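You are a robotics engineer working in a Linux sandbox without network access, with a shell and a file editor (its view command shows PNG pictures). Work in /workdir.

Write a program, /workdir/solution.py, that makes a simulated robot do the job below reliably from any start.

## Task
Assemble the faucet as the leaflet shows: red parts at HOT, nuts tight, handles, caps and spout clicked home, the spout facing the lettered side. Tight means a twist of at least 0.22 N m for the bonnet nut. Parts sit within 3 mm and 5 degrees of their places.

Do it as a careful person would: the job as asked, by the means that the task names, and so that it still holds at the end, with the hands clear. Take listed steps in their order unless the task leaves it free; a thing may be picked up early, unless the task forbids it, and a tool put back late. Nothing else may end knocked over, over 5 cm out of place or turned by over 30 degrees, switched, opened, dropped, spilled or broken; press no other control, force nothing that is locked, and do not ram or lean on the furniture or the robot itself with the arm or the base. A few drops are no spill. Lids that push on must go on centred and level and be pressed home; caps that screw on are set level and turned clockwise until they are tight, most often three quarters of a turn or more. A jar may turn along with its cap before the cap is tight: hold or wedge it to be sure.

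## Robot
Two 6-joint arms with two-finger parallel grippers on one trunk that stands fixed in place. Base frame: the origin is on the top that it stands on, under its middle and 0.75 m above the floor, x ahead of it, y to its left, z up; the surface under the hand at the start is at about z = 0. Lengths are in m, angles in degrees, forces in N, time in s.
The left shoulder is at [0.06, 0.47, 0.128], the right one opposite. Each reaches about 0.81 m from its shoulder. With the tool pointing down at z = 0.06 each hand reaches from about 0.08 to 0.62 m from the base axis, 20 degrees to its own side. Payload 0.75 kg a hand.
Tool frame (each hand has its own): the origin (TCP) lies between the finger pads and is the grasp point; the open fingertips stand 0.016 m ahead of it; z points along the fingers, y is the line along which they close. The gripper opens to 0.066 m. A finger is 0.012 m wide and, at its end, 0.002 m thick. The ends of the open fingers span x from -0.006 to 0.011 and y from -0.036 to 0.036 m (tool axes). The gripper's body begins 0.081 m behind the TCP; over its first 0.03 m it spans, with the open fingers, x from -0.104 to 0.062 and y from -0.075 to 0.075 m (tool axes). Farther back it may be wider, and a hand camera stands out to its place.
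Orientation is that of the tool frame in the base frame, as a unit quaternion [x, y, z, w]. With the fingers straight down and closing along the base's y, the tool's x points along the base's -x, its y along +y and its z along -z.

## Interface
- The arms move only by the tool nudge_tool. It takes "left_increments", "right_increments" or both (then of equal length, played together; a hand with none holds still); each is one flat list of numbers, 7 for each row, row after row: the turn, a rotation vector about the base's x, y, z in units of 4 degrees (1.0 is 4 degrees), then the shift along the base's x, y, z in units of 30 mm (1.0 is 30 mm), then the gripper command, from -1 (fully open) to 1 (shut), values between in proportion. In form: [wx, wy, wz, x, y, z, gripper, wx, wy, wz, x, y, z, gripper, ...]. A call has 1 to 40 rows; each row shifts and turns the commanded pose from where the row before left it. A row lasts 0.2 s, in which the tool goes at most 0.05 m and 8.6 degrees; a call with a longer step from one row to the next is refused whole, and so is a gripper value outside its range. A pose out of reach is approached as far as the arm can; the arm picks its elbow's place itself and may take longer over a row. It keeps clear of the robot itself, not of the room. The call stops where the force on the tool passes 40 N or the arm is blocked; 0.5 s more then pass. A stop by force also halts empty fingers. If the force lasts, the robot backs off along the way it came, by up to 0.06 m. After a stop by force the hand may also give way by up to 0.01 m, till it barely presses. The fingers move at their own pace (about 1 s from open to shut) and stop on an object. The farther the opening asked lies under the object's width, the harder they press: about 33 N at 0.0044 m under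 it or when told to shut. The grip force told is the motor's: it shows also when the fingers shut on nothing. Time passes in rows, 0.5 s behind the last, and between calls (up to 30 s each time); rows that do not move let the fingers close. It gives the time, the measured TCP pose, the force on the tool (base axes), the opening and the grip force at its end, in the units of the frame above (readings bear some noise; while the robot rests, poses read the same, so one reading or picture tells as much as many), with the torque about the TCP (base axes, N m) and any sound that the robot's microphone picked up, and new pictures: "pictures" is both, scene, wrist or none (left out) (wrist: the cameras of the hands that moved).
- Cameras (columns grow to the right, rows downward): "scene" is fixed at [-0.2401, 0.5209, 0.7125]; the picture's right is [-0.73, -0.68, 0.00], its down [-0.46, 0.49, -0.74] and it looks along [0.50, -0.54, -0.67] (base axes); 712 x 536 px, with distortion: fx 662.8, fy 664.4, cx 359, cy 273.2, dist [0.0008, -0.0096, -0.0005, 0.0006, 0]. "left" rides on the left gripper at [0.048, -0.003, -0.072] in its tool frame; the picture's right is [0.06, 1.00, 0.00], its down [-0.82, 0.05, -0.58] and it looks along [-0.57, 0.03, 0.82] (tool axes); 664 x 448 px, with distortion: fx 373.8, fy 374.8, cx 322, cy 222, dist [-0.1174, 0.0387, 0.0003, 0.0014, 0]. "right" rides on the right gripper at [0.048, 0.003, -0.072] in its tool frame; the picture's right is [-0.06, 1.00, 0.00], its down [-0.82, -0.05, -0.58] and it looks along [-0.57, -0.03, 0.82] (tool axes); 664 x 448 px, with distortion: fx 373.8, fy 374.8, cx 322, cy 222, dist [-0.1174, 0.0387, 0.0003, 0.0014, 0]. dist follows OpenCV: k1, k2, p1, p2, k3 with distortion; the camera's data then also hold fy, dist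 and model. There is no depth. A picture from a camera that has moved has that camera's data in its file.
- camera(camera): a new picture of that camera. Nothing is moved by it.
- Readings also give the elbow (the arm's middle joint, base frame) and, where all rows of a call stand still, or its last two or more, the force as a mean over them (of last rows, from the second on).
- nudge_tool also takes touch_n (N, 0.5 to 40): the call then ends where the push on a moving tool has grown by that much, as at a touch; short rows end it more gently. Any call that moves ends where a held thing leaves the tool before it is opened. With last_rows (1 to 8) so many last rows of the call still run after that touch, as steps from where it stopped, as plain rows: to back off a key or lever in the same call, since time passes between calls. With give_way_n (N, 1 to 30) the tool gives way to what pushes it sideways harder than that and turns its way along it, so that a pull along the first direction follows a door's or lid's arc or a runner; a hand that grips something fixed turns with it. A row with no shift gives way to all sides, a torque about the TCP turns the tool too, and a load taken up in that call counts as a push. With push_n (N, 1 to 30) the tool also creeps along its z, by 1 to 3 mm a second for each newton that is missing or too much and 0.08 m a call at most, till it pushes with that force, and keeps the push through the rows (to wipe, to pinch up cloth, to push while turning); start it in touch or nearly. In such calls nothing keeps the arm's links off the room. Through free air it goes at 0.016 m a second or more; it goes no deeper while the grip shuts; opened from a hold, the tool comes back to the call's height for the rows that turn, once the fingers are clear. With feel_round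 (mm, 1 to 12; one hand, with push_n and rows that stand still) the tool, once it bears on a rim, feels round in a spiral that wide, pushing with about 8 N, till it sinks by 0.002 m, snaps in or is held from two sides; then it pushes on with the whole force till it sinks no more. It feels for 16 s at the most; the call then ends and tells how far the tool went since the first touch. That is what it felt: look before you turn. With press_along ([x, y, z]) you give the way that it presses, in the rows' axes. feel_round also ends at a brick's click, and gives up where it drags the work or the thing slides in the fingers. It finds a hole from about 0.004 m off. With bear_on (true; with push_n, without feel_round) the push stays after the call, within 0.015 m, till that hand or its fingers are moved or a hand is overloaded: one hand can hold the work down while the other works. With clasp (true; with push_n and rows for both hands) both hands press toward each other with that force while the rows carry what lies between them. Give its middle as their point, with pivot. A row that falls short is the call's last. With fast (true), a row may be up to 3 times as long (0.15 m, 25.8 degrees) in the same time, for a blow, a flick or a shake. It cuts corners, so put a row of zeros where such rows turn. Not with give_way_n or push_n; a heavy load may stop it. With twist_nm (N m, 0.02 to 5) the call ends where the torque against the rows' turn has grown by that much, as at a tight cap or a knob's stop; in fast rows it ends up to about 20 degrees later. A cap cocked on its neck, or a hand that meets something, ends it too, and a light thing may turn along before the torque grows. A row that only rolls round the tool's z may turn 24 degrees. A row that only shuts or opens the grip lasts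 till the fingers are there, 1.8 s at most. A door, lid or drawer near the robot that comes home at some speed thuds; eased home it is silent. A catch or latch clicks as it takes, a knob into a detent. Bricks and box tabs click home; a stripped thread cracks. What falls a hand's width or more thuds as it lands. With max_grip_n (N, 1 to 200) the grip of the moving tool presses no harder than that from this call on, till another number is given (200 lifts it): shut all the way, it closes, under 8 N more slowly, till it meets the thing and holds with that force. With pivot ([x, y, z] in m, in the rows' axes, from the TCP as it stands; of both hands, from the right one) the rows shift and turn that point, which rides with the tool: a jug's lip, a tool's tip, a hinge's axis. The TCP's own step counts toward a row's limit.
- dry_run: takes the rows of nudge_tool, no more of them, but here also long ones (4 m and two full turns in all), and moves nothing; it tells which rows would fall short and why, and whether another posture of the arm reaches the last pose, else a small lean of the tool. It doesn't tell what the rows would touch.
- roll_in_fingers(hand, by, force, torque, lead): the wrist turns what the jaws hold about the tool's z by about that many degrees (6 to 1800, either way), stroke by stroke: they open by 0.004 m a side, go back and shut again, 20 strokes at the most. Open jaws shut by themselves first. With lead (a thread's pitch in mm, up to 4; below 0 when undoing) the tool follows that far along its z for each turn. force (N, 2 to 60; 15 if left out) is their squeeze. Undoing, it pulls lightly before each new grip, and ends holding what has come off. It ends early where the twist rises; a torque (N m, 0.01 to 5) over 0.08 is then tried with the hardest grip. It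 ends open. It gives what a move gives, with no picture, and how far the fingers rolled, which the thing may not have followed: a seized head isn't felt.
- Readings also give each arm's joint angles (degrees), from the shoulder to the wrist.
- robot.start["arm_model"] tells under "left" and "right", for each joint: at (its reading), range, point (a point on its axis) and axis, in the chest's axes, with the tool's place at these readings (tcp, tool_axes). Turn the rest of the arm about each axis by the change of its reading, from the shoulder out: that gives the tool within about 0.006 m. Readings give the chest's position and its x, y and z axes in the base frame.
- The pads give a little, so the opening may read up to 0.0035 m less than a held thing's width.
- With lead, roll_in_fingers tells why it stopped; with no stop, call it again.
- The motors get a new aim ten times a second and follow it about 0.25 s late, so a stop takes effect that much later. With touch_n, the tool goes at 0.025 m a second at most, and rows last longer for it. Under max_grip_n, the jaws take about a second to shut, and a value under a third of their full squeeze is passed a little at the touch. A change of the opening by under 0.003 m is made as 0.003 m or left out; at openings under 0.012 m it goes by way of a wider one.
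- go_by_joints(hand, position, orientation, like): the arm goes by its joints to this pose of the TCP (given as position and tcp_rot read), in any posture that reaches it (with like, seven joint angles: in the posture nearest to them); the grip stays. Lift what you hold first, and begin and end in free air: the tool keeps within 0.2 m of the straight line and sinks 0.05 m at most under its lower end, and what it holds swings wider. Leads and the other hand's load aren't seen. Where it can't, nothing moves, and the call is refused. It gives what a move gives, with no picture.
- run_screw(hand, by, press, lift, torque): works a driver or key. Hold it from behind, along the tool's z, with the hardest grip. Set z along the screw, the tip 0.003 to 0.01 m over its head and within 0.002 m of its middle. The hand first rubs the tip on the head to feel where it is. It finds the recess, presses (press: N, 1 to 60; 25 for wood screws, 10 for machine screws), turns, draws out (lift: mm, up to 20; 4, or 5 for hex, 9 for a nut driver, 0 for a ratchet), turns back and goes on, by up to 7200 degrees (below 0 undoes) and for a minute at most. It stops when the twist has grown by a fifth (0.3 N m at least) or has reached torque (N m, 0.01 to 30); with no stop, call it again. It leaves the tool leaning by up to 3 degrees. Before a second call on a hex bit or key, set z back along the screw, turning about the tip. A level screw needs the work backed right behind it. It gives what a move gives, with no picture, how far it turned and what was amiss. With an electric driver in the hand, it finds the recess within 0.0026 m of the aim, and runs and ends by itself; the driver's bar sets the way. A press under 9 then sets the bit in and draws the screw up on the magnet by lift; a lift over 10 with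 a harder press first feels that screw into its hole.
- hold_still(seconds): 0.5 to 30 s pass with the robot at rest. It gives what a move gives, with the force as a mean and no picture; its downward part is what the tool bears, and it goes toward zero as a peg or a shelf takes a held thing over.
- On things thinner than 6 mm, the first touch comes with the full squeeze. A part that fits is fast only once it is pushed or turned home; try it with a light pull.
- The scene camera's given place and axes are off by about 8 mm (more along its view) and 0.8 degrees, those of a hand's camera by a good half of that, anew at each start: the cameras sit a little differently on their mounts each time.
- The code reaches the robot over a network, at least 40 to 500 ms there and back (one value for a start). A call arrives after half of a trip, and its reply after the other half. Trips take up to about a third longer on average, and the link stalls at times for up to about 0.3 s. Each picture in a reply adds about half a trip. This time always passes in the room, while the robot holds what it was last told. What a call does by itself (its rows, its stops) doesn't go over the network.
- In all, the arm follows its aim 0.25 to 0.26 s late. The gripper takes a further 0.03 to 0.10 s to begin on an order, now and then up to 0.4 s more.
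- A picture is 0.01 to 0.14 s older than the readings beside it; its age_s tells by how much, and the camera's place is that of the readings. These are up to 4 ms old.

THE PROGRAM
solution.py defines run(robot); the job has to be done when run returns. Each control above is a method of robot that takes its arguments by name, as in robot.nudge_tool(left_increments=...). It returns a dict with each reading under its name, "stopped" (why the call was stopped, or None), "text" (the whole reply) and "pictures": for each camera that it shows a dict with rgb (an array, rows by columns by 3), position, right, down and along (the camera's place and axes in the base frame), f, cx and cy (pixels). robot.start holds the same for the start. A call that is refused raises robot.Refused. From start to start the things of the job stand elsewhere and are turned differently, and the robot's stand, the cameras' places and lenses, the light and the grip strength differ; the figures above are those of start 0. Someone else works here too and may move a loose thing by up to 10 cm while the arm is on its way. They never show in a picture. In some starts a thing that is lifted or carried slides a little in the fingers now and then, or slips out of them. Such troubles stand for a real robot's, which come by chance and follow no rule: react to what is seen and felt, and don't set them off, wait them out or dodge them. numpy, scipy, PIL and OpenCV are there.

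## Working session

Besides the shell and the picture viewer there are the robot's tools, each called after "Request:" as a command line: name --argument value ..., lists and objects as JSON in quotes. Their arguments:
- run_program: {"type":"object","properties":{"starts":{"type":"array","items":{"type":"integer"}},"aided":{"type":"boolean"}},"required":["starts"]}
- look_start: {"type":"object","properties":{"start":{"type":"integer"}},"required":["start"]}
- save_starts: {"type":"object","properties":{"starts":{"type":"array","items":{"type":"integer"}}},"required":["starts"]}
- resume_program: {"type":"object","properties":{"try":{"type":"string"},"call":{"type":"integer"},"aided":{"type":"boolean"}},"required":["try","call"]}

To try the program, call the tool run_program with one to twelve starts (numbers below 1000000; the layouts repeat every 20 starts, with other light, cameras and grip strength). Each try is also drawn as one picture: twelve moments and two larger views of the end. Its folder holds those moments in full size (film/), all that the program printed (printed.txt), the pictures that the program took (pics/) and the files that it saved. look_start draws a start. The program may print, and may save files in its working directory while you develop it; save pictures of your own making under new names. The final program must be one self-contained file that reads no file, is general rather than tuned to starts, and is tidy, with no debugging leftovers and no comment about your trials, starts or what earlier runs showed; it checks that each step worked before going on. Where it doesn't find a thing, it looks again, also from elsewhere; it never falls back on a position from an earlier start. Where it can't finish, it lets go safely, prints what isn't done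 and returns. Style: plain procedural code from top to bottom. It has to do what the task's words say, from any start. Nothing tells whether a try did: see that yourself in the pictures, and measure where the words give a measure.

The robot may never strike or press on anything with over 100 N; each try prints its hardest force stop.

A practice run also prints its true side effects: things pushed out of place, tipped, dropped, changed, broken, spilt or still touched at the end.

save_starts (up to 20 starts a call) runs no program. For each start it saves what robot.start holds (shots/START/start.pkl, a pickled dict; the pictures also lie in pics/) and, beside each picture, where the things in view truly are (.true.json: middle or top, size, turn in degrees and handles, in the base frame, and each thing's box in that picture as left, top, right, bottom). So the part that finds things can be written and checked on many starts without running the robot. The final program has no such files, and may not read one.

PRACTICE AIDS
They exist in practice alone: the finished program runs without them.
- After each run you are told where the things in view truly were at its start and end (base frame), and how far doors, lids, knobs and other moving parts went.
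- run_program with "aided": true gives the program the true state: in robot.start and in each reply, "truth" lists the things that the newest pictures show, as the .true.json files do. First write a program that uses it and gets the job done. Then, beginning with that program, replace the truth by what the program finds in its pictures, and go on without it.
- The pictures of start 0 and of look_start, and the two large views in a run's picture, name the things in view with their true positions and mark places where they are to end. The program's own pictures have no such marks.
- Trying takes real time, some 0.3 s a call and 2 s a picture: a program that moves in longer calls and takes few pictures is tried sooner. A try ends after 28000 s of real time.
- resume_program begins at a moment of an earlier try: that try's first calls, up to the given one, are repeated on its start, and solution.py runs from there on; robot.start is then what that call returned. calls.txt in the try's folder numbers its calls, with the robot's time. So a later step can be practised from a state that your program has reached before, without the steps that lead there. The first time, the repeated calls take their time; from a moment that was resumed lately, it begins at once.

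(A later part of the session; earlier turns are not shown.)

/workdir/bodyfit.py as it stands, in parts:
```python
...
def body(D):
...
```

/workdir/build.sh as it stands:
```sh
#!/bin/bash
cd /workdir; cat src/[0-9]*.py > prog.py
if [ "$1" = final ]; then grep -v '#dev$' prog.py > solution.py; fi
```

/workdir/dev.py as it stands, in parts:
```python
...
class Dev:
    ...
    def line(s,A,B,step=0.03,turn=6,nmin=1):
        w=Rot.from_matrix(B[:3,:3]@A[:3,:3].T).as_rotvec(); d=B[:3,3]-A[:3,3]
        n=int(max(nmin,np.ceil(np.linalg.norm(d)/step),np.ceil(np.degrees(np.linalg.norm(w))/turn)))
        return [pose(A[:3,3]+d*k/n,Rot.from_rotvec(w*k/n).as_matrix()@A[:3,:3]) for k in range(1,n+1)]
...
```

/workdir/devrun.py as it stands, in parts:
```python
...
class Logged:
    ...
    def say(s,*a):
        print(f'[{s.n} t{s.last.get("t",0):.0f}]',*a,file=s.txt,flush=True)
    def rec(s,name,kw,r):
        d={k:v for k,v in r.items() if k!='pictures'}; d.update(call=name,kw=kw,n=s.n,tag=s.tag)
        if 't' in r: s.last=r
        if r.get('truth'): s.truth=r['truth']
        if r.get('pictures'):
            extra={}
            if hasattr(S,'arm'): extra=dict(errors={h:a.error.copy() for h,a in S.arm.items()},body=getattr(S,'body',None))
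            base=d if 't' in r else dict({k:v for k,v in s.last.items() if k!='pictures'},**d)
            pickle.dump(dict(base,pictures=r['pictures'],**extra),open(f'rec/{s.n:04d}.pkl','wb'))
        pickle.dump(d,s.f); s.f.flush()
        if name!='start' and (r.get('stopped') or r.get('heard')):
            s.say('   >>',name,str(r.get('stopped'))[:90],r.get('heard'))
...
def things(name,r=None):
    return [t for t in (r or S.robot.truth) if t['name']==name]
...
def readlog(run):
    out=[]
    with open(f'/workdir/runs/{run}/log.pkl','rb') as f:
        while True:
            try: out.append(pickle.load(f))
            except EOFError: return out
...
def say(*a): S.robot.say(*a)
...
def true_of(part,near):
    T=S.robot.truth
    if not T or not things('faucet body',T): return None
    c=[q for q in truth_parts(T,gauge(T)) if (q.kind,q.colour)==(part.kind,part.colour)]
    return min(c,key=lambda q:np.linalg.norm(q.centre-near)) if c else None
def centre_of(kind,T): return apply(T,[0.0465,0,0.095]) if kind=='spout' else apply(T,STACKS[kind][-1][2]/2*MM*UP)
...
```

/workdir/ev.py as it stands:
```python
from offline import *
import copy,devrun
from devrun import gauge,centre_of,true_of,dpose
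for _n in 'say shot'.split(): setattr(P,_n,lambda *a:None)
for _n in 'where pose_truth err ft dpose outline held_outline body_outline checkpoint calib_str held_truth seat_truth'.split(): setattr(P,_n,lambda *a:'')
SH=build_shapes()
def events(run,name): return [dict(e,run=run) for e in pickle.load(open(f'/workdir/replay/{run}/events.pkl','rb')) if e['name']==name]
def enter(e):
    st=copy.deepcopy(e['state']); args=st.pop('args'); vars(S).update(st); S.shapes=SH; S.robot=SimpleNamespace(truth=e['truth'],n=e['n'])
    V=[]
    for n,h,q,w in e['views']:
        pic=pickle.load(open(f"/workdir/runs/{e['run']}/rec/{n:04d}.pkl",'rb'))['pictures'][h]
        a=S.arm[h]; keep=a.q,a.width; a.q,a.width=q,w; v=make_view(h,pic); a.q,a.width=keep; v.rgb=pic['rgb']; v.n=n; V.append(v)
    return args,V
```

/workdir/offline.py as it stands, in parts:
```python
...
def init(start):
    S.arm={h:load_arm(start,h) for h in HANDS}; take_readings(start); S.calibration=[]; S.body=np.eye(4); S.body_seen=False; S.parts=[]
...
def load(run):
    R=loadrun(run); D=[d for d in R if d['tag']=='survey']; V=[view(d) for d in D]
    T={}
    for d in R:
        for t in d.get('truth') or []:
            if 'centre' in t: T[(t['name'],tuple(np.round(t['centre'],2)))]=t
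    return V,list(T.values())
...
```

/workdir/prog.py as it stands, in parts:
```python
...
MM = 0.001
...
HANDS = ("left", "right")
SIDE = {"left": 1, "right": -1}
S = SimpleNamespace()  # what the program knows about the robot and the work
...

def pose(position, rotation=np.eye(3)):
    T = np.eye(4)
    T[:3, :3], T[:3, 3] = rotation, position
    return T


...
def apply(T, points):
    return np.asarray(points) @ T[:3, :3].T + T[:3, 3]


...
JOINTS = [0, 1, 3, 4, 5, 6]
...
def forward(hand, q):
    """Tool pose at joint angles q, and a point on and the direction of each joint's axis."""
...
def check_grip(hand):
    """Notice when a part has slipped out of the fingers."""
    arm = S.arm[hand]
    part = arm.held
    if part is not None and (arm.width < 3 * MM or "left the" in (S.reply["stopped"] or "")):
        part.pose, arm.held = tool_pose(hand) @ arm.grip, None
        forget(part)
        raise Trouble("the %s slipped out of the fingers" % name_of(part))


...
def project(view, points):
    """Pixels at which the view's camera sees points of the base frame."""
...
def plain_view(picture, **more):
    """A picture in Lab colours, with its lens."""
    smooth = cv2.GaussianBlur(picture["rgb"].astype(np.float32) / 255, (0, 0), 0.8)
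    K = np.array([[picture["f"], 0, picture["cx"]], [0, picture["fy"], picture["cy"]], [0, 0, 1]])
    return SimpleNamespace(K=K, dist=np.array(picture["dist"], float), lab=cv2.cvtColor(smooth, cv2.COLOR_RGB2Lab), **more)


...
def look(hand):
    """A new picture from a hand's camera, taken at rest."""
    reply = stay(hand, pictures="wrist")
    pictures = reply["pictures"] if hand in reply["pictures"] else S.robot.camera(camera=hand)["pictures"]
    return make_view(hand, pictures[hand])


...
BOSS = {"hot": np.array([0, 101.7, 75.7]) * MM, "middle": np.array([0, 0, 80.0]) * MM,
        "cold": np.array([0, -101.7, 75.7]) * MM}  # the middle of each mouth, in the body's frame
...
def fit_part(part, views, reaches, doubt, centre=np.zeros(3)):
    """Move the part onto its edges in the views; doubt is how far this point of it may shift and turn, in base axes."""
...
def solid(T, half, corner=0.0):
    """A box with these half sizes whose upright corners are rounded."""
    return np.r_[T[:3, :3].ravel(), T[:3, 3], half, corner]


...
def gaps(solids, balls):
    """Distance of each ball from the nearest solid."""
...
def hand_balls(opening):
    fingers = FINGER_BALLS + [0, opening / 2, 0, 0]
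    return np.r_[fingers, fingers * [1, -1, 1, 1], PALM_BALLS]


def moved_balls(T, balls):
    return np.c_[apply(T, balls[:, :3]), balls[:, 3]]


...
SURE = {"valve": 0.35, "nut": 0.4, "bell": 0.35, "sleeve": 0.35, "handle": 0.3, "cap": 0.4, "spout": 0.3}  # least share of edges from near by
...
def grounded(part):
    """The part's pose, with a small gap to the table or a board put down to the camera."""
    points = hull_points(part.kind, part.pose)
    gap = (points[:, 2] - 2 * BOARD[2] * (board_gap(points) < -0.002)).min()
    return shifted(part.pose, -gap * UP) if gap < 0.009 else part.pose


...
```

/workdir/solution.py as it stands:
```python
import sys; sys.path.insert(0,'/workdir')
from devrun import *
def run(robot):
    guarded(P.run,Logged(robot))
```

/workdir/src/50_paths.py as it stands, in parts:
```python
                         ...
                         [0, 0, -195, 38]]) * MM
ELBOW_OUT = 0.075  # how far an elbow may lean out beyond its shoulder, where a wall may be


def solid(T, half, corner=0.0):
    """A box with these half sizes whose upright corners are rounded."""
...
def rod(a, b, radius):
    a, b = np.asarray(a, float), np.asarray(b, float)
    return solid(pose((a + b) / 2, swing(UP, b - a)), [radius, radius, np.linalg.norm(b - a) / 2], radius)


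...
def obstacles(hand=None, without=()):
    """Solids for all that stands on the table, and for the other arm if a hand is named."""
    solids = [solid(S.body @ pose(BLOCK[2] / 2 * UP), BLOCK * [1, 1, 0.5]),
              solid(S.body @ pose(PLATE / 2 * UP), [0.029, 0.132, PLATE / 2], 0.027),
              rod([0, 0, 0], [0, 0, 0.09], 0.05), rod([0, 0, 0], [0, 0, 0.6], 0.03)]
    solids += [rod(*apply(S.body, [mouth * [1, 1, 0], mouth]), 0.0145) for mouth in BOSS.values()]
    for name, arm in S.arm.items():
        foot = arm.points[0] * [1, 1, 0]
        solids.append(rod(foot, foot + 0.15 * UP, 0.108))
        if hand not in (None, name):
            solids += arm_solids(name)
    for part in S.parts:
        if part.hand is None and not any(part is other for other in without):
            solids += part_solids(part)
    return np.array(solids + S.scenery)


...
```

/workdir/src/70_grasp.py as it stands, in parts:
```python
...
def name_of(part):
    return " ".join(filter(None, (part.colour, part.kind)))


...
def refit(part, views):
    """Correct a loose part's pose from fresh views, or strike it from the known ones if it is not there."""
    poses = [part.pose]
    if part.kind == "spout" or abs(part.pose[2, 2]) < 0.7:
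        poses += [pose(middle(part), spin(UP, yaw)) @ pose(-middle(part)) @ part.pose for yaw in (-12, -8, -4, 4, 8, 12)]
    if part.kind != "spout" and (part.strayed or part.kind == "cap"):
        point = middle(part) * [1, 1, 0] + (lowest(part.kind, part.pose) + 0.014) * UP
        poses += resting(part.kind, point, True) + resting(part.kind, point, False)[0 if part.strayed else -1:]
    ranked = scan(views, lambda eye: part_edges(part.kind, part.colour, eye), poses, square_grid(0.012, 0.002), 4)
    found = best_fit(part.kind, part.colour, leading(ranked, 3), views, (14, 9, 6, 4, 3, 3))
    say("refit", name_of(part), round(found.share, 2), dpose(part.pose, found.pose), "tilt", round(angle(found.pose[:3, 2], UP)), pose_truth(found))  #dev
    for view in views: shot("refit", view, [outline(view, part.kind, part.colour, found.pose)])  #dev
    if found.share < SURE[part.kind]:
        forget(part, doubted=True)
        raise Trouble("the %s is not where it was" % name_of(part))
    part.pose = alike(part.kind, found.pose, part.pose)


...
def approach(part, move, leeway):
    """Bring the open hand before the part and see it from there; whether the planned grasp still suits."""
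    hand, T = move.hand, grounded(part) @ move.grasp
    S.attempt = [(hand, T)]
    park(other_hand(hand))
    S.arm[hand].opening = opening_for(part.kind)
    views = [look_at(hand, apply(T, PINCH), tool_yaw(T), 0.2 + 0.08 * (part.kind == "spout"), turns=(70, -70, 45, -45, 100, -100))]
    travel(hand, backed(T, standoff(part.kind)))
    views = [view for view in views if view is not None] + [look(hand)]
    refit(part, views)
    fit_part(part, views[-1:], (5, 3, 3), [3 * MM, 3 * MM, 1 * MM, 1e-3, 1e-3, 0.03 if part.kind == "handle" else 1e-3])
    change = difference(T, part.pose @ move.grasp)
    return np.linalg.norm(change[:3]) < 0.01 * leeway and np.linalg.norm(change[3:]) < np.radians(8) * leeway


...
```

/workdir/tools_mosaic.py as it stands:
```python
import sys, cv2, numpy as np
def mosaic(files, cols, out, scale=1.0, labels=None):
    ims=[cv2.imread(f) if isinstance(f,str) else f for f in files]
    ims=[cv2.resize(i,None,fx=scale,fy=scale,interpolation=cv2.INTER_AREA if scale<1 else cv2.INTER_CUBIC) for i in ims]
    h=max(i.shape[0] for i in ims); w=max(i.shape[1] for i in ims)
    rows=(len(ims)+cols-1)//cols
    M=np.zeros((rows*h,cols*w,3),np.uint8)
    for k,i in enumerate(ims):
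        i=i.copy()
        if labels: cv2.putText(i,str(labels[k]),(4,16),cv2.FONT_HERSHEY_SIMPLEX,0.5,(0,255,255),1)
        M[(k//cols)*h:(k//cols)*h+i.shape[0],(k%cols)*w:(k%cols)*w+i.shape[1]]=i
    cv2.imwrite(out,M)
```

View /workdir/tmp/a.png

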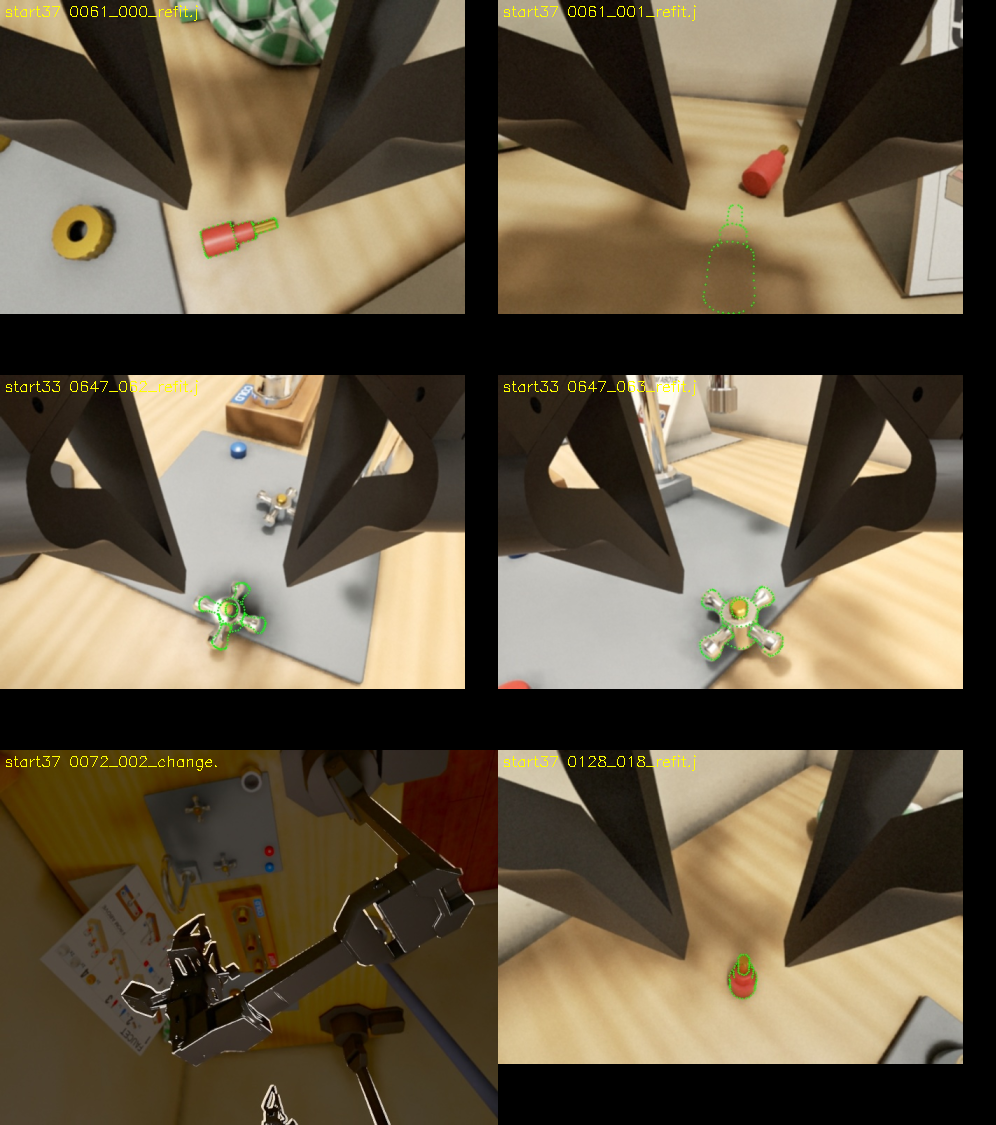

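```bash
cd /workdir; cat offline.py | head -30; cat > tmp/t.py <<'EOF'
from offline import *
import glob
from devrun import readlog,things
ims=[]
for s in (0,5,6,17):
    st=pickle.load(open(f'shots/{s}/start.pkl','rb')); picture=st['pictures']['scene']
    view = plain_view(picture, camera=pose(picture["position"], np.array([picture["right"], picture["down"], picture["along"]]).T))
    x,y=np.mgrid[1.0:-0.3:-0.003,0.9:-0.9:-0.003]
    px=project(view,np.dstack([x,y,0*x])).astype(np.float32)
    im=cv2.remap(picture['rgb'][...,::-1].copy(),px[...,0],px[...,1],cv2.INTER_LINEAR)
    for v in np.arange(-0.8,0.9,0.1):
        cv2.line(im,(int((0.9-v)/0.003),0),(int((0.9-v)/0.003),500),(0,255,0) if abs(v-0.6)<.01 or abs(v)<.01 else (90,90,90),1)
    for v in np.arange(-0.2,1.0,0.1):
        cv2.line(im,(0,int((1-v)/0.003)),(700,int((1-v)/0.003)),(0,255,0) if abs(v-0.7)<.01 or abs(v)<.01 else (90,90,90),1)
    cv2.putText(im,str(s),(5,20),0,.7,(0,255,255),2); ims.append(im)
cv2.imwrite('tmp/a.png',np.vstack([np.hstack(ims[:2]),np.hstack(ims[2:])]))
EOF
python3 - < tmp/t.py
```

```text
import pickle,glob,numpy as np,cv2,time
import prog as P
from prog import *
from tools_mosaic import mosaic
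np.set_printoptions(precision=2,suppress=True,linewidth=170)
def recs(run): return [dict(pickle.load(open(f,'rb')),file=f) for f in sorted(glob.glob(f'/workdir/runs/{run}/rec/*.pkl'))]
def init(start):
    S.arm={h:load_arm(start,h) for h in HANDS}; take_readings(start); S.calibration=[]; S.body=np.eye(4); S.body_seen=False; S.parts=[]
def viewof(d,h=None):
    h=h or [k for k in d['pictures'] if k!='scene'][0]
    take_readings(d); v=make_view(h,d['pictures'][h]); v.rgb=d['pictures'][h]['rgb']; return v
def show(v,pts=(),scale=1,box=None,cols=((0,255,0),(0,0,255),(255,0,255),(255,255,0)),gamma=1):
    rgb=v.rgb if hasattr(v,'rgb') else (cv2.cvtColor(v.lab,cv2.COLOR_Lab2RGB)*255).astype(np.uint8)
    im=(255*(rgb[...,::-1]/255.)**gamma).astype(np.uint8); x0=y0=0
    if box is not None:
        x0,y0=int(box[0]-box[2]),int(box[1]-box[2]); im=cv2.warpAffine(im,np.float32([[1,0,-x0],[0,1,-y0]]),(2*int(box[2]),2*int(box[2])))
    im=cv2.resize(im,None,fx=scale,fy=scale,interpolation=cv2.INTER_CUBIC)
    for k,Q in enumerate(pts):
        for u,w in Q:
            if abs(u)<3000 and abs(w)<3000: cv2.circle(im,(int(round((u-x0+.5)*scale-.5)),int(round((w-y0+.5)*scale-.5))),1,cols[k%len(cols)],-1)
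    return im[::-1,::-1].copy()
def calib_str():
    return ' | '.join(f"{h[0]} {np.degrees(a.error[:6]).round(1)} {(a.error[6:9]*1e3).round(1)} {np.degrees(a.error[9:]).round(1)}" for h,a in S.arm.items())+f" body {(S.body[:2,3]*1e3).round(1)} {heading(S.body[:3,0]):.2f}"
from devrun import truth_parts, things, readlog, KIND
def loadrun(run):
    R=recs(run); init(R[0]); S.parts=[]; S.scenery=[]; S.shapes=build_shapes()
    return R
def view(d,h=None):
    for k in HANDS: S.arm[k].error=d['errors'][k].copy()
    S.body=d['body']
```

View /workdir/tmp/a.png

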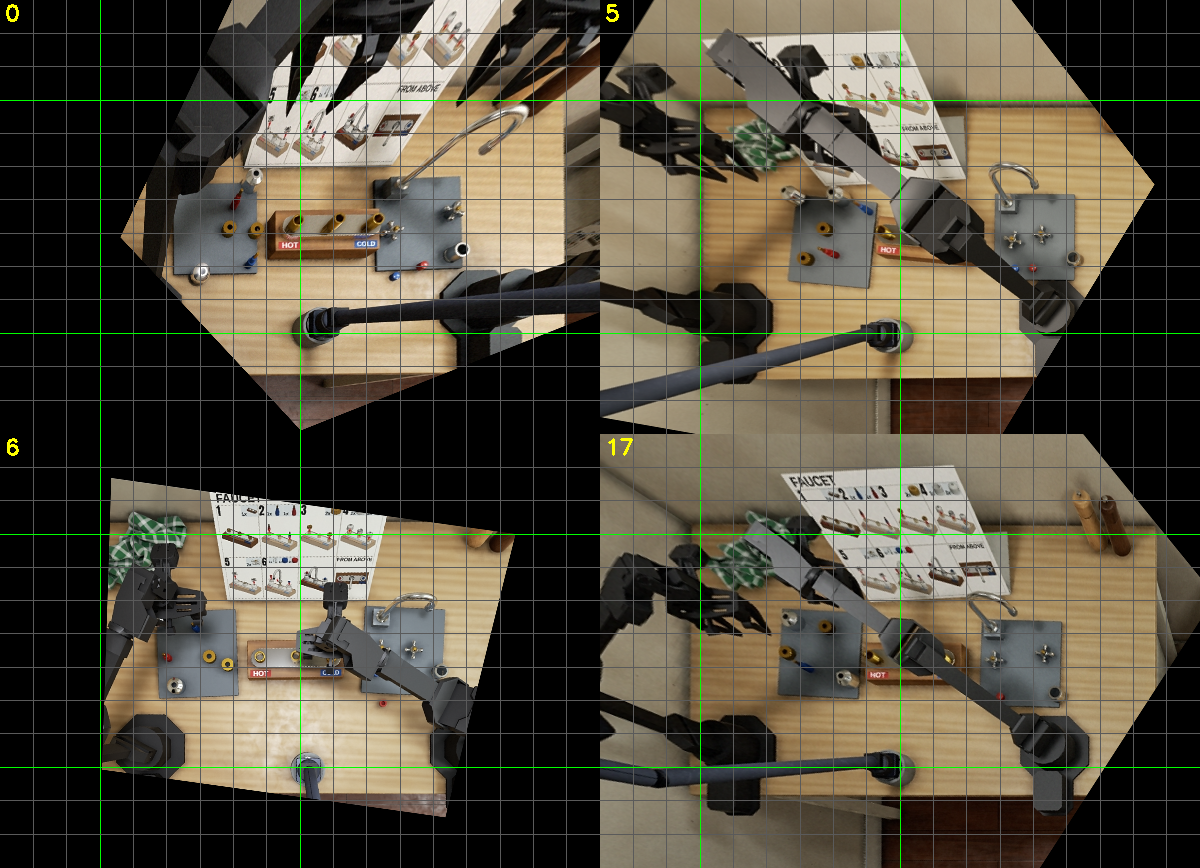

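```bash
cd /workdir && cat > tmp/t.py <<'EOF'
from offline import *
import glob
for run in sorted(glob.glob('runs/032_*')+glob.glob('runs/029_*')+glob.glob('runs/026_*')):
    L=readlog(run[5:]); R=pickle.load(open(sorted(glob.glob(run+'/rec/*.pkl'))[0],'rb')); init(R)
    b=things('faucet body',L[0]['truth'])[0]['centre']; out={}
    for r in L:
        if 'left_joint angles' not in r: continue
        for h in HANDS:
            T,j,_=forward(h,np.radians(r[h+'_joint angles'])[JOINTS])
            B=np.r_[moved_balls(T,hand_balls(r[h+'_grip_width'])),np.c_[np.linspace(j[2],j[4],7),[0.045]*7]]
            side=(SIDE[h]*(B[:,1]-b[1])+B[:,3]).max(); back=(B[:,0]-b[0]+B[:,3]).max()
            mill=gaps(np.array([solid(pose([b[0]+0.35,b[1]-0.55,0.1]),[0.06,0.08,0.1])]),B).min()
            for k,v in((h,side),('back',back),('mill',-mill)):
                if v>out.get(k,(-9,))[0]: out[k]=(round(v,3),r['n'])
    print(run[5:],b[:2],{k:(float(v[0]),v[1]) for k,v in out.items()})
EOF
python3 - < tmp/t.py
```

```text
026_start22 [0.31, -0.07] {'left': (0.619, 629), 'back': (0.227, 1015), 'mill': (-0.17, 802), 'right': (0.549, 55)}
026_start24 [0.324, -0.067] {'left': (0.642, 266), 'back': (0.257, 1069), 'mill': (-0.15, 1126), 'right': (0.549, 53)}
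026_start26 [0.321, 0.036] {'left': (0.55, 42), 'back': (0.27, 1189), 'mill': (-0.092, 926), 'right': (0.649, 936)}
026_start27 [0.31, 0.03] {'left': (0.548, 42), 'back': (0.238, 494), 'mill': (-0.053, 494), 'right': (0.611, 45)}
026_start28 [0.31, -0.07] {'left': (0.613, 32), 'back': (0.35, 730), 'mill': (-0.011, 730), 'right': (0.549, 55)}
026_start29 [0.31, -0.07] {'left': (0.637, 480), 'back': (0.227, 539), 'mill': (-0.185, 978), 'right': (0.55, 55)}
026_start30 [0.31, -0.07] {'left': (0.633, 127), 'back': (0.3, 106), 'mill': (-0.182, 874), 'right': (0.551, 54)}
026_start31 [0.31, -0.12] {'left': (0.689, 667), 'back': (0.346, 627), 'mill': (-0.087, 624), 'right': (0.572, 511)}
026_start34 [0.31, -0.07] {'left': (0.606, 574), 'back': (0.355, 727), 'mill': (-0.034, 728), 'right': (0.565, 1132)}
026_start35 [0.26, -0.12] {'left': (0.655, 592), 'back': (0.327, 1221), 'mill': (-0.105, 1225), 'right': (0.55, 55)}
026_start36 [0.282, -0.108] {'left': (0.673, 1237), 'back': (0.408, 1253), 'mill': (-0.072, 1220), 'right': (0.587, 1220)}
026_start38 [0.31, -0.07] {'left': (0.629, 60), 'back': (0.223, 610), 'mill': (-0.156, 556), 'right': (0.557, 642)}
029_start31 [0.31, -0.12] {'left': (0.655, 127), 'back': (0.203, 34), 'mill': (-0.192, 908), 'right': (0.576, 438)}
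029_start43 [0.31, -0.07] {'left': (0.615, 32), 'back': (0.301, 1157), 'mill': (0.011, 1157), 'right': (0.6, 1003)}
029_start46 [0.321, 0.036] {'left': (0.55, 42), 'back': (0.239, 481), 'mill': (-0.18, 601), 'right': (0.615, 44)}
029_start47 [0.31, 0.03] {'left': (0.551, 42), 'back': (0.252, 376), 'mill': (-0.038, 376), 'right': (0.621, 397)}
029_start50 [0.31, -0.07] {'left': (0.642, 131), 'back': (0.294, 135), 'mill': (-0.182, 697), 'right': (0.55, 55)}
029_start59 [0.31, 0.03] {'left': (0.679, 1707), 'back': (0.397, 1660), 'mill': (0.001, 930), 'right': (0.621, 1845)}
032_start21 [0.31, -0.07] {'left': (0.589, 41), 'back': (0.243, 476), 'mill': (-0.173, 784), 'right': (0.551, 55)}
032_start25 [0.275, -0.112] {'left': (0.646, 173), 'back': (0.233, 459), 'mill': (-0.194, 766), 'right': (0.551, 55)}
032_start32 [0.31, -0.07] {'left': (0.62, 110), 'back': (0.209, 59), 'mill': (-0.203, 846), 'right': (0.549, 55)}
032_start33 [0.31, -0.07] {'left': (0.617, 570), 'back': (0.214, 869), 'mill': (-0.162, 645), 'right': (0.548, 55)}
032_start37 [0.31, -0.07] {'left': (0.738, 123), 'back': (0.357, 88), 'mill': (-0.203, 719), 'right': (0.549, 55)}
032_start66 [0.321, 0.036] {'left': (0.551, 42), 'back': (0.238, 461), 'mill': (-0.202, 650), 'right': (0.615, 45)}
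```

```bash
cd /workdir && python3 - <<'EOF'
def sub(f,a,b):
    s=open(f).read(); assert s.count(a)==1,(f,a,s.count(a)); open(f,'w').write(s.replace(a,b))
sub('src/50_paths.py','''ELBOW_OUT = 0.075  # how far an elbow may lean out beyond its shoulder, where a wall may be
''','''ELBOW_OUT = 0.075  # how far an elbow may lean out beyond its shoulder, where a wall may be
KEEP_OUT = [(0, 0.78, (1, 0.1, 1)), (0, -0.78, (1, 0.1, 1)), (0.5, 0, (0.1, 1, 1)), (0.39, 0.6, (0.1, 0.14, 0.22)),
            (0.39, -0.6, (0.1, 0.14, 0.22))]  # walls and the far corners of the counter: x and y from the body, half sizes
''')
sub('src/50_paths.py','''    solids += [rod(*apply(S.body, [mouth * [1, 1, 0], mouth]), 0.0145) for mouth in BOSS.values()]
''','''    solids += [rod(*apply(S.body, [mouth * [1, 1, 0], mouth]), 0.0145) for mouth in BOSS.values()]
    solids += [solid(pose(S.body[:3, 3] + [x, y, 0]), half) for x, y, half in KEEP_OUT]
''')
sub('src/70_grasp.py','''    poses = [part.pose]
    if part.kind == "spout" or''','''    poses = [part.pose, grounded(part)]
    if part.kind == "spout" or''')
EOF
./build.sh; cat > tmp/t.py <<'EOF'
from ev import *
import os
out=[]
for run in ['029_start31','029_start43','029_start46','029_start47','029_start50','029_start59']:
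    for e in events(run,'refit'):
        (part,_),V=enter(e)
        try: refit(part,V)
        except Trouble: continue
        sh=fit_part(part, V[-1:], (5, 3, 3), [3 * MM, 3 * MM, 1 * MM, 1e-3, 1e-3, 0.03 if part.kind == "handle" else 1e-3])
        q=true_of(part,centre_of(part.kind,part.pose))
        out.append((part.kind,round(float(sh),2),part.tried,run[-2:],e['n'],None if q is None else ((q.centre-centre_of(part.kind,part.pose))*1e3).round().tolist()))
for k in SURE:
    o=sorted([x for x in out if x[0]==k],key=lambda x:x[1]); print(k,len(o),np.median([x[1] for x in o]),[x[1:] for x in o[:4]], 'BAD',[x[1:] for x in o if x[5] and np.abs(x[5]).max()>3])
EOF
time python3 - < tmp/t.py
```

```text
valve 21 0.73 [(0.5, 75, '59', 61, [1.0, -1.0, -1.0]), (0.57, 72, '43', 187, [0.0, -1.0, 0.0]), (0.61, 72, '59', 112, [0.0, 0.0, -1.0]), (0.62, 74, '46', 61, [2.0, -1.0, -2.0])] BAD []
nut 18 0.72 [(0.6, 106, '46', 280, [1.0, -3.0, -2.0]), (0.61, 109, '43', 382, [0.0, -0.0, 1.0]), (0.66, 108, '43', 363, [2.0, -0.0, -1.0]), (0.66, 113, '59', 302, [1.0, -1.0, 0.0])] BAD []
bell 16 0.655 [(0.52, 128, '43', 639, [2.0, -1.0, -1.0]), (0.53, 129, '59', 497, [-2.0, 1.0, 0.0]), (0.56, 128, '46', 536, [1.0, -2.0, -1.0]), (0.58, 128, '31', 519, [1.0, 1.0, 0.0])] BAD [(0.67, 128, '46', 480, [-4.0, 0.0, 1.0])]
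sleeve 10 0.67 [(0.03, 135, '47', 388, [-5.0, -72.0, 0.0]), (0.49, 125, '47', 364, [1.0, 1.0, 4.0]), (0.53, 134, '43', 496, [1.0, 1.0, 1.0]), (0.64, 132, '43', 478, [1.0, 1.0, 0.0])] BAD [(0.03, 135, '47', 388, [-5.0, -72.0, 0.0]), (0.49, 125, '47', 364, [1.0, 1.0, 4.0]), (0.81, 135, '59', 453, [4.0, 3.0, -0.0])]
handle 17 0.54 [(0.38, 169, '50', 749, [-3.0, -1.0, 1.0]), (0.48, 190, '47', 625, [0.0, -0.0, 0.0]), (0.48, 177, '50', 694, [-5.0, -0.0, 0.0]), (0.49, 189, '59', 833, [5.0, 1.0, -0.0])] BAD [(0.48, 177, '50', 694, [-5.0, -0.0, 0.0]), (0.49, 189, '59', 833, [5.0, 1.0, -0.0]), (0.57, 184, '59', 865, [5.0, 1.0, -1.0])]
cap 25 0.77 [(0.63, 54, '43', 1141, [1.0, 1.0, -1.0]), (0.65, 54, '59', 915, [2.0, -1.0, -1.0]), (0.67, 54, '46', 723, [1.0, -0.0, 1.0]), (0.7, 35, '46', 761, [1.0, 1.0, -1.0])] BAD [(0.77, 35, '50', 849, [-1.0, 4.0, 0.0]), (0.91, 35, '50', 812, [-4.0, 0.0, 0.0])]
spout 13 0.58 [(0.32, 115, '59', 1825, [8.0, -5.0, 18.0]), (0.44, 127, '59', 1845, [2.0, 0.0, -4.0]), (0.46, 119, '47', 1430, [-1.0, 2.0, 0.0]), (0.52, 278, '50', 887, [-2.0, -1.0, 2.0])] BAD [(0.32, 115, '59', 1825, [8.0, -5.0, 18.0]), (0.44, 127, '59', 1845, [2.0, 0.0, -4.0]), (0.62, 117, '59', 1821, [7.0, -5.0, 17.0]), (0.69, 234, '46', 838, [-0.0, 1.0, 6.0])]
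real	0m30.922s
user	0m28.856s
sys	0m2.400s
```

```bash
cd /workdir && python3 - <<'EOF'
def sub(f,a,b):
    s=open(f).read(); assert s.count(a)==1,(f,a,s.count(a)); open(f,'w').write(s.replace(a,b))
sub('src/70_grasp.py','''    say("refit", name_of(part), round(found.share, 2),''','''    latest = fit_part(found, views[-1:], (5, 3, 3), [3 * MM, 3 * MM, 1 * MM, 1e-3, 1e-3, 0.03 if part.kind == "handle" else 1e-3])
    say("refit", name_of(part), round(found.share, 2), round(latest, 2),''')
sub('src/70_grasp.py','''    if found.share < SURE[part.kind]:
''','''    if found.share < SURE[part.kind] or latest < 0.6 * SURE[part.kind]:
''')
sub('src/70_grasp.py','''    views = [view for view in views if view is not None] + [look(hand)]
    refit(part, views)
    fit_part(part, views[-1:], (5, 3, 3), [3 * MM, 3 * MM, 1 * MM, 1e-3, 1e-3, 0.03 if part.kind == "handle" else 1e-3])
''','''    refit(part, [view for view in views if view is not None] + [look(hand)])
''')
EOF
./build.sh; grep -H "slipped out" runs/02[3-9]_*/dev.txt runs/03*/dev.txt | sed 's/runs\///; s/dev.txt//; s/TROUBLE the//; s/slipped out of the fingers//; s/check_grip < send <//' | cut -c1-120; cat solution_drop.py; grep -c "" /dev/null; for d in runs/026_* runs/029_* runs/032_*; do echo -n "$(basename $d):$(grep -c 'slipped out' $d/dev.txt)/$(grep -c ' shut ' $d/dev.txt) "; done
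```

```text
025_start19/:[644 t1190]  bell   play < travel < set_down < recover
025_start19/:[779 t1362]  handle   play < glide < take < fetch
026_start27/:[610 t1110]  bell   play < glide < take < fetch
026_start34/:[312 t711]  nut   play < travel < put_down < fetch
026_start34/:[651 t1294]  handle   play < travel < hover < seat
026_start35/:[323 t665]  nut   play < glide < take < fetch
026_start38/:[312 t640]  nut   play < travel < hover < seat
028_start2/:[74 t192]  sleeve  check_grip <  stay < check_grip < send
028_start2/:[112 t257]  bell  check_grip <  stay < check_grip < send
028_start2/:[143 t311]  nut  check_grip <  stay < check_grip < send
028_start2/:[171 t361]  handle  check_grip <  stay < check_grip < send
028_start2/:[206 t428]  red cap  check_grip <  stay < check_grip < send
028_start2/:[253 t529]  red valve  check_grip <  stay < check_grip < send
028_start2/:[340 t736]  bell  check_grip <  stay < check_grip < send
028_start2/:[704 t1565]  handle  check_grip <  stay < check_grip < send
028_start2/:[744 t1650]  spout  check_grip <  stay < check_grip < send
029_start43/:[175 t351]  blue valve   play < glide < take < fetch
029_start43/:[484 t1142]  sleeve   stay < look < take < fetch
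029_start59/:[840 t1412]  handle   play < glide < take < fetch
032_start66/:[268 t581]  nut   play < glide < take < fetch
import sys; sys.path.insert(0,'/workdir')
from devrun import *
import os
D=dict(left=None)
gv,cg,tk=P.grip_value,P.check_grip,P.take
def grip_value(hand):
    if D['left'] is not None and S.arm[hand].held is not None:
        D['left']-=1
        if D['left']<0: return float(np.clip(1-2*(S.arm[hand].width+0.012)/OPEN,-1,1))
    return gv(hand)
def check_grip(hand):
    if D['left'] is not None and D['left']<-1:
        D['left']=None; say('DROPPED at',(tool_pose(hand)[:3,3]*1e3).round()); stay(hand,3); stay(hand,3)
        p=S.arm[hand].held
        if p is not None: say('not dropped')
    cg(hand)
P.grip_value,P.check_grip=grip_value,check_grip
def one(kind,colour,boss):
    hand=P.fetch(kind,colour,boss); part=S.arm[hand].held
    if D['left'] is not None:
        T=best_turn(hand,[seat_pose(kind,boss)])@inverse(S.arm[hand].grip)
        travel(hand,shifted(T,(WAY_IN[kind][0]+18)*MM*UP)); D['left']=-5; stay(hand,3)
    say('IN HAND',name_of(part),held_truth(hand,S.arm[hand].grip))
    if kind=='spout': seat(hand,seat_pose('spout','middle'),6); return
    places=[pose(p) for p in roomy_spots(part,8)]
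    set_down(hand,best_turn(hand,places,tippings(kind)),0.011)
    part.boss='none'
def main(robot):
    begin(robot); insist(first_look); checkpoint('found')
    rng=np.random.default_rng(int(robot.start['left_position'][0]*1e4))
    for k in (4,5,2,7,9,0,6,3,8,11):
        kind,colour,boss=STEPS[k]
        say('=== TEST',kind,colour); insist(note_table); D['left']=int(rng.choice([1,2,3,8,11,14,18]))
        S.spoilt=[]; tr=attempt(one,kind,colour,boss)
        for _ in range(4):
            if tr is not None: tr=attempt(recover) or attempt(one,kind,colour,boss)
        say('=== OUTCOME',kind,tr); D['left']=None
        if tr is not None:
            insist(recover)
            if (kind,colour) in missing(): p=new_part(kind,pose([-1,0,0]),colour); p.boss='none'; S.parts.append(p)
        checkpoint('test%d'%k)
    say('END')
def run(robot):
    guarded(main,Logged(robot))
0
026_start22:0/15 026_start24:0/15 026_start26:0/27 026_start27:1/20 026_start28:0/8 026_start29:0/18 026_start30:0/21 026_start31:0/10 026_start34:2/17 026_start35:1/17 026_start36:0/17 026_start38:1/25 029_start31:0/16 029_start43:2/26 029_start46:0/21 029_start47:0/18 029_start50:0/16 029_start59:1/21 032_start21:0/16 032_start25:0/14 032_start32:0/15 032_start33:0/17 032_start37:0/20 032_start66:1/20 
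```

```bash
cd /workdir && mkdir -p bak/c10 && cp src/*.py bak/c10/ && ./build.sh final && python3 -m pyflakes solution.py 2>&1 | head; python3 -c "import ast;ast.parse(open('solution.py').read())"; grep -n -E "say\(|shot\(|checkpoint|#dev|truth" solution.py; wc solution.py; tail -25 solution.py
```

```text
python3.13: No module named pyflakes
  2217  14721 107307 solution.py
def clear_away():
    """Leave both hands empty, open and well away from the work."""
    for hand in HANDS:
        S.arm[hand].opening = OPEN if S.arm[hand].held is None else 0.0
        park(hand)


def undone():
    """The steps of the leaflet that are still to be done."""
    done = [(part.kind, part.colour, part.boss) for part in S.parts if part.done]
    return [step for step in STEPS if step not in done]


def run(robot):
    begin(robot)
    trouble = insist(first_look)
    for _ in range(2 * len(STEPS)):
        if undone() and trouble is None:
            trouble = insist(note_table) or insist(mount, *undone()[0])
    if undone():
        if insist(recover) is not None:
            attempt(release)
        print("Stopped, because %s." % (trouble or "parts keep coming loose"))
        print("Not done: %s." % ", ".join("%s (%s)" % (kind, boss) for kind, _, boss in undone()))
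    insist(clear_away)
```

Request:
run_program --starts '[100,104]'

```text
start 100: the program ran to its end; ended at 1661 s after 837 calls; force stops 0; side effects: none; picture: runs/033_start100/film.png
truly, at the start (base frame, m): faucet body middle [0.26, -0.02, 0.04], turned -90.0 degrees; hot valve middle [0.354, 0.219, 0.035], turned -69.0 degrees; bell cover middle [0.415, 0.171, 0.026], turned -165.0 degrees; cold valve middle [0.185, 0.178, 0.035], turned 103.0 degrees; bell cover middle [0.158, 0.317, 0.024], turned -9.0 degrees; spout sleeve middle [0.206, -0.391, 0.02], turned -84.0 degrees; bonnet nut middle [0.279, 0.159, 0.016], turned 32.0 degrees; cross handle middle [0.268, -0.214, 0.021], turned 102.0 degrees; hot index cap middle [0.174, -0.305, 0.015], turned -168.0 degrees; bonnet nut middle [0.285, 0.235, 0.016], turned -23.0 degrees; cross handle middle [0.319, -0.381, 0.021], turned -112.0 degrees; gooseneck spout middle [0.388, -0.277, 0.104], turned 1.0 degrees; faucet valve board middle [0.295, 0.27, 0.004], turned -90.0 degrees; faucet leaflet middle [0.564, -0.023, 0.133], turned -90.0 degrees; faucet trim board middle [0.298, -0.304, 0.015], turned -89.0 degrees
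truly, at the end (base frame, m): faucet body middle [0.259, -0.019, 0.04], turned -89.0 degrees; bell cover middle [0.258, 0.082, 0.074], turned -123.0 degrees; cold valve middle [0.26, -0.121, 0.083], turned 68.0 degrees; bell cover middle [0.26, -0.121, 0.074], turned 96.0 degrees; spout sleeve middle [0.258, -0.019, 0.068], turned 154.0 degrees; cross handle middle [0.258, 0.082, 0.109], turned -89.0 degrees; hot index cap middle [0.258, 0.082, 0.125], turned 117.0 degrees; cross handle middle [0.26, -0.121, 0.109], turned -89.0 degrees; cold index cap middle [0.26, -0.121, 0.125], turned 127.0 degrees; gooseneck spout middle [0.212, -0.02, 0.155], turned -89.0 degrees; faucet trim board middle [0.298, -0.304, 0.015], turned -89.0 degrees; faucet valve board middle [0.295, 0.27, 0.004], turned -90.0 degrees; checked towel middle [0.591, 0.454, 0.019], its own corners [[0.552, 0.556, 0.001], [0.499, 0.461, 0.001], [0.669, 0.401, 0.01], [0.672, 0.435, 0.001]], 22% lying open; salt mill middle [0.64, -0.55, 0.09], turned -90.0 degrees

start 104: the program ran to its end; ended at 1635 s after 1021 calls; force stops 0; side effects: none; picture: runs/033_start104/film.png
truly, at the start (base frame, m): faucet body middle [0.324, -0.067, 0.04], turned -84.0 degrees; hot valve middle [0.365, 0.147, 0.035], turned 60.0 degrees; bell cover middle [0.43, 0.15, 0.026], turned -90.0 degrees; cold valve middle [0.466, 0.209, 0.035], turned -62.0 degrees; bell cover middle [0.408, 0.22, 0.026], turned -166.0 degrees; spout sleeve middle [0.219, -0.385, 0.018], turned 110.0 degrees; bonnet nut middle [0.312, 0.228, 0.016], turned 49.0 degrees; cross handle middle [0.311, -0.302, 0.021], turned -12.0 degrees; hot index cap middle [0.274, -0.382, 0.015], turned -83.0 degrees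; bonnet nut middle [0.297, 0.32, 0.016], turned -74.0 degrees; cross handle middle [0.382, -0.387, 0.021], turned 79.0 degrees; gooseneck spout middle [0.446, -0.352, 0.104], turned 7.0 degrees; faucet valve board middle [0.345, 0.22, 0.004], turned -90.0 degrees; faucet leaflet middle [0.615, -0.07, 0.133], turned -90.0 degrees; faucet trim board middle [0.36, -0.387, 0.015], turned -83.0 degrees
truly, at the end (base frame, m): faucet body middle [0.324, -0.067, 0.04], turned -84.0 degrees; bell cover middle [0.314, 0.035, 0.074], turned -110.0 degrees; bell cover middle [0.333, -0.169, 0.074], turned 51.0 degrees; spout sleeve middle [0.324, -0.067, 0.068], turned 110.0 degrees; cross handle middle [0.314, 0.034, 0.109], turned -84.0 degrees; hot index cap middle [0.314, 0.034, 0.125], turned 23.0 degrees; cross handle middle [0.334, -0.168, 0.109], turned -173.0 degrees; cold index cap middle [0.334, -0.168, 0.125], turned -167.0 degrees; gooseneck spout middle [0.278, -0.072, 0.155], turned -84.0 degrees; faucet trim board middle [0.36, -0.387, 0.015], turned -83.0 degrees; faucet valve board middle [0.345, 0.22, 0.004], turned -90.0 degrees; checked towel middle [0.641, 0.404, 0.019], its own corners [[0.602, 0.506, 0.001], [0.548, 0.411, 0.001], [0.719, 0.351, 0.01], [0.722, 0.385, 0.001]], 22% lying open; faucet leaflet middle [0.615, -0.07, 0.133], turned -90.0 degrees
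```

```bash
cd /workdir; cat runs/033_*/printed.txt; ls runs/033_start100 runs/033_start100/film; cp solution.py bak/final1.py
```

```text
runs/033_start100:
calls.txt
film
film.png
pics
printed.txt
solution.py

runs/033_start100/film:
00_0s.png
01_57s.png
02_117s.png
03_230s.png
04_338s.png
05_532s.png
06_733s.png
07_929s.png
08_1104s.png
09_1324s.png
10_1495s.png
11_1661s.png
```

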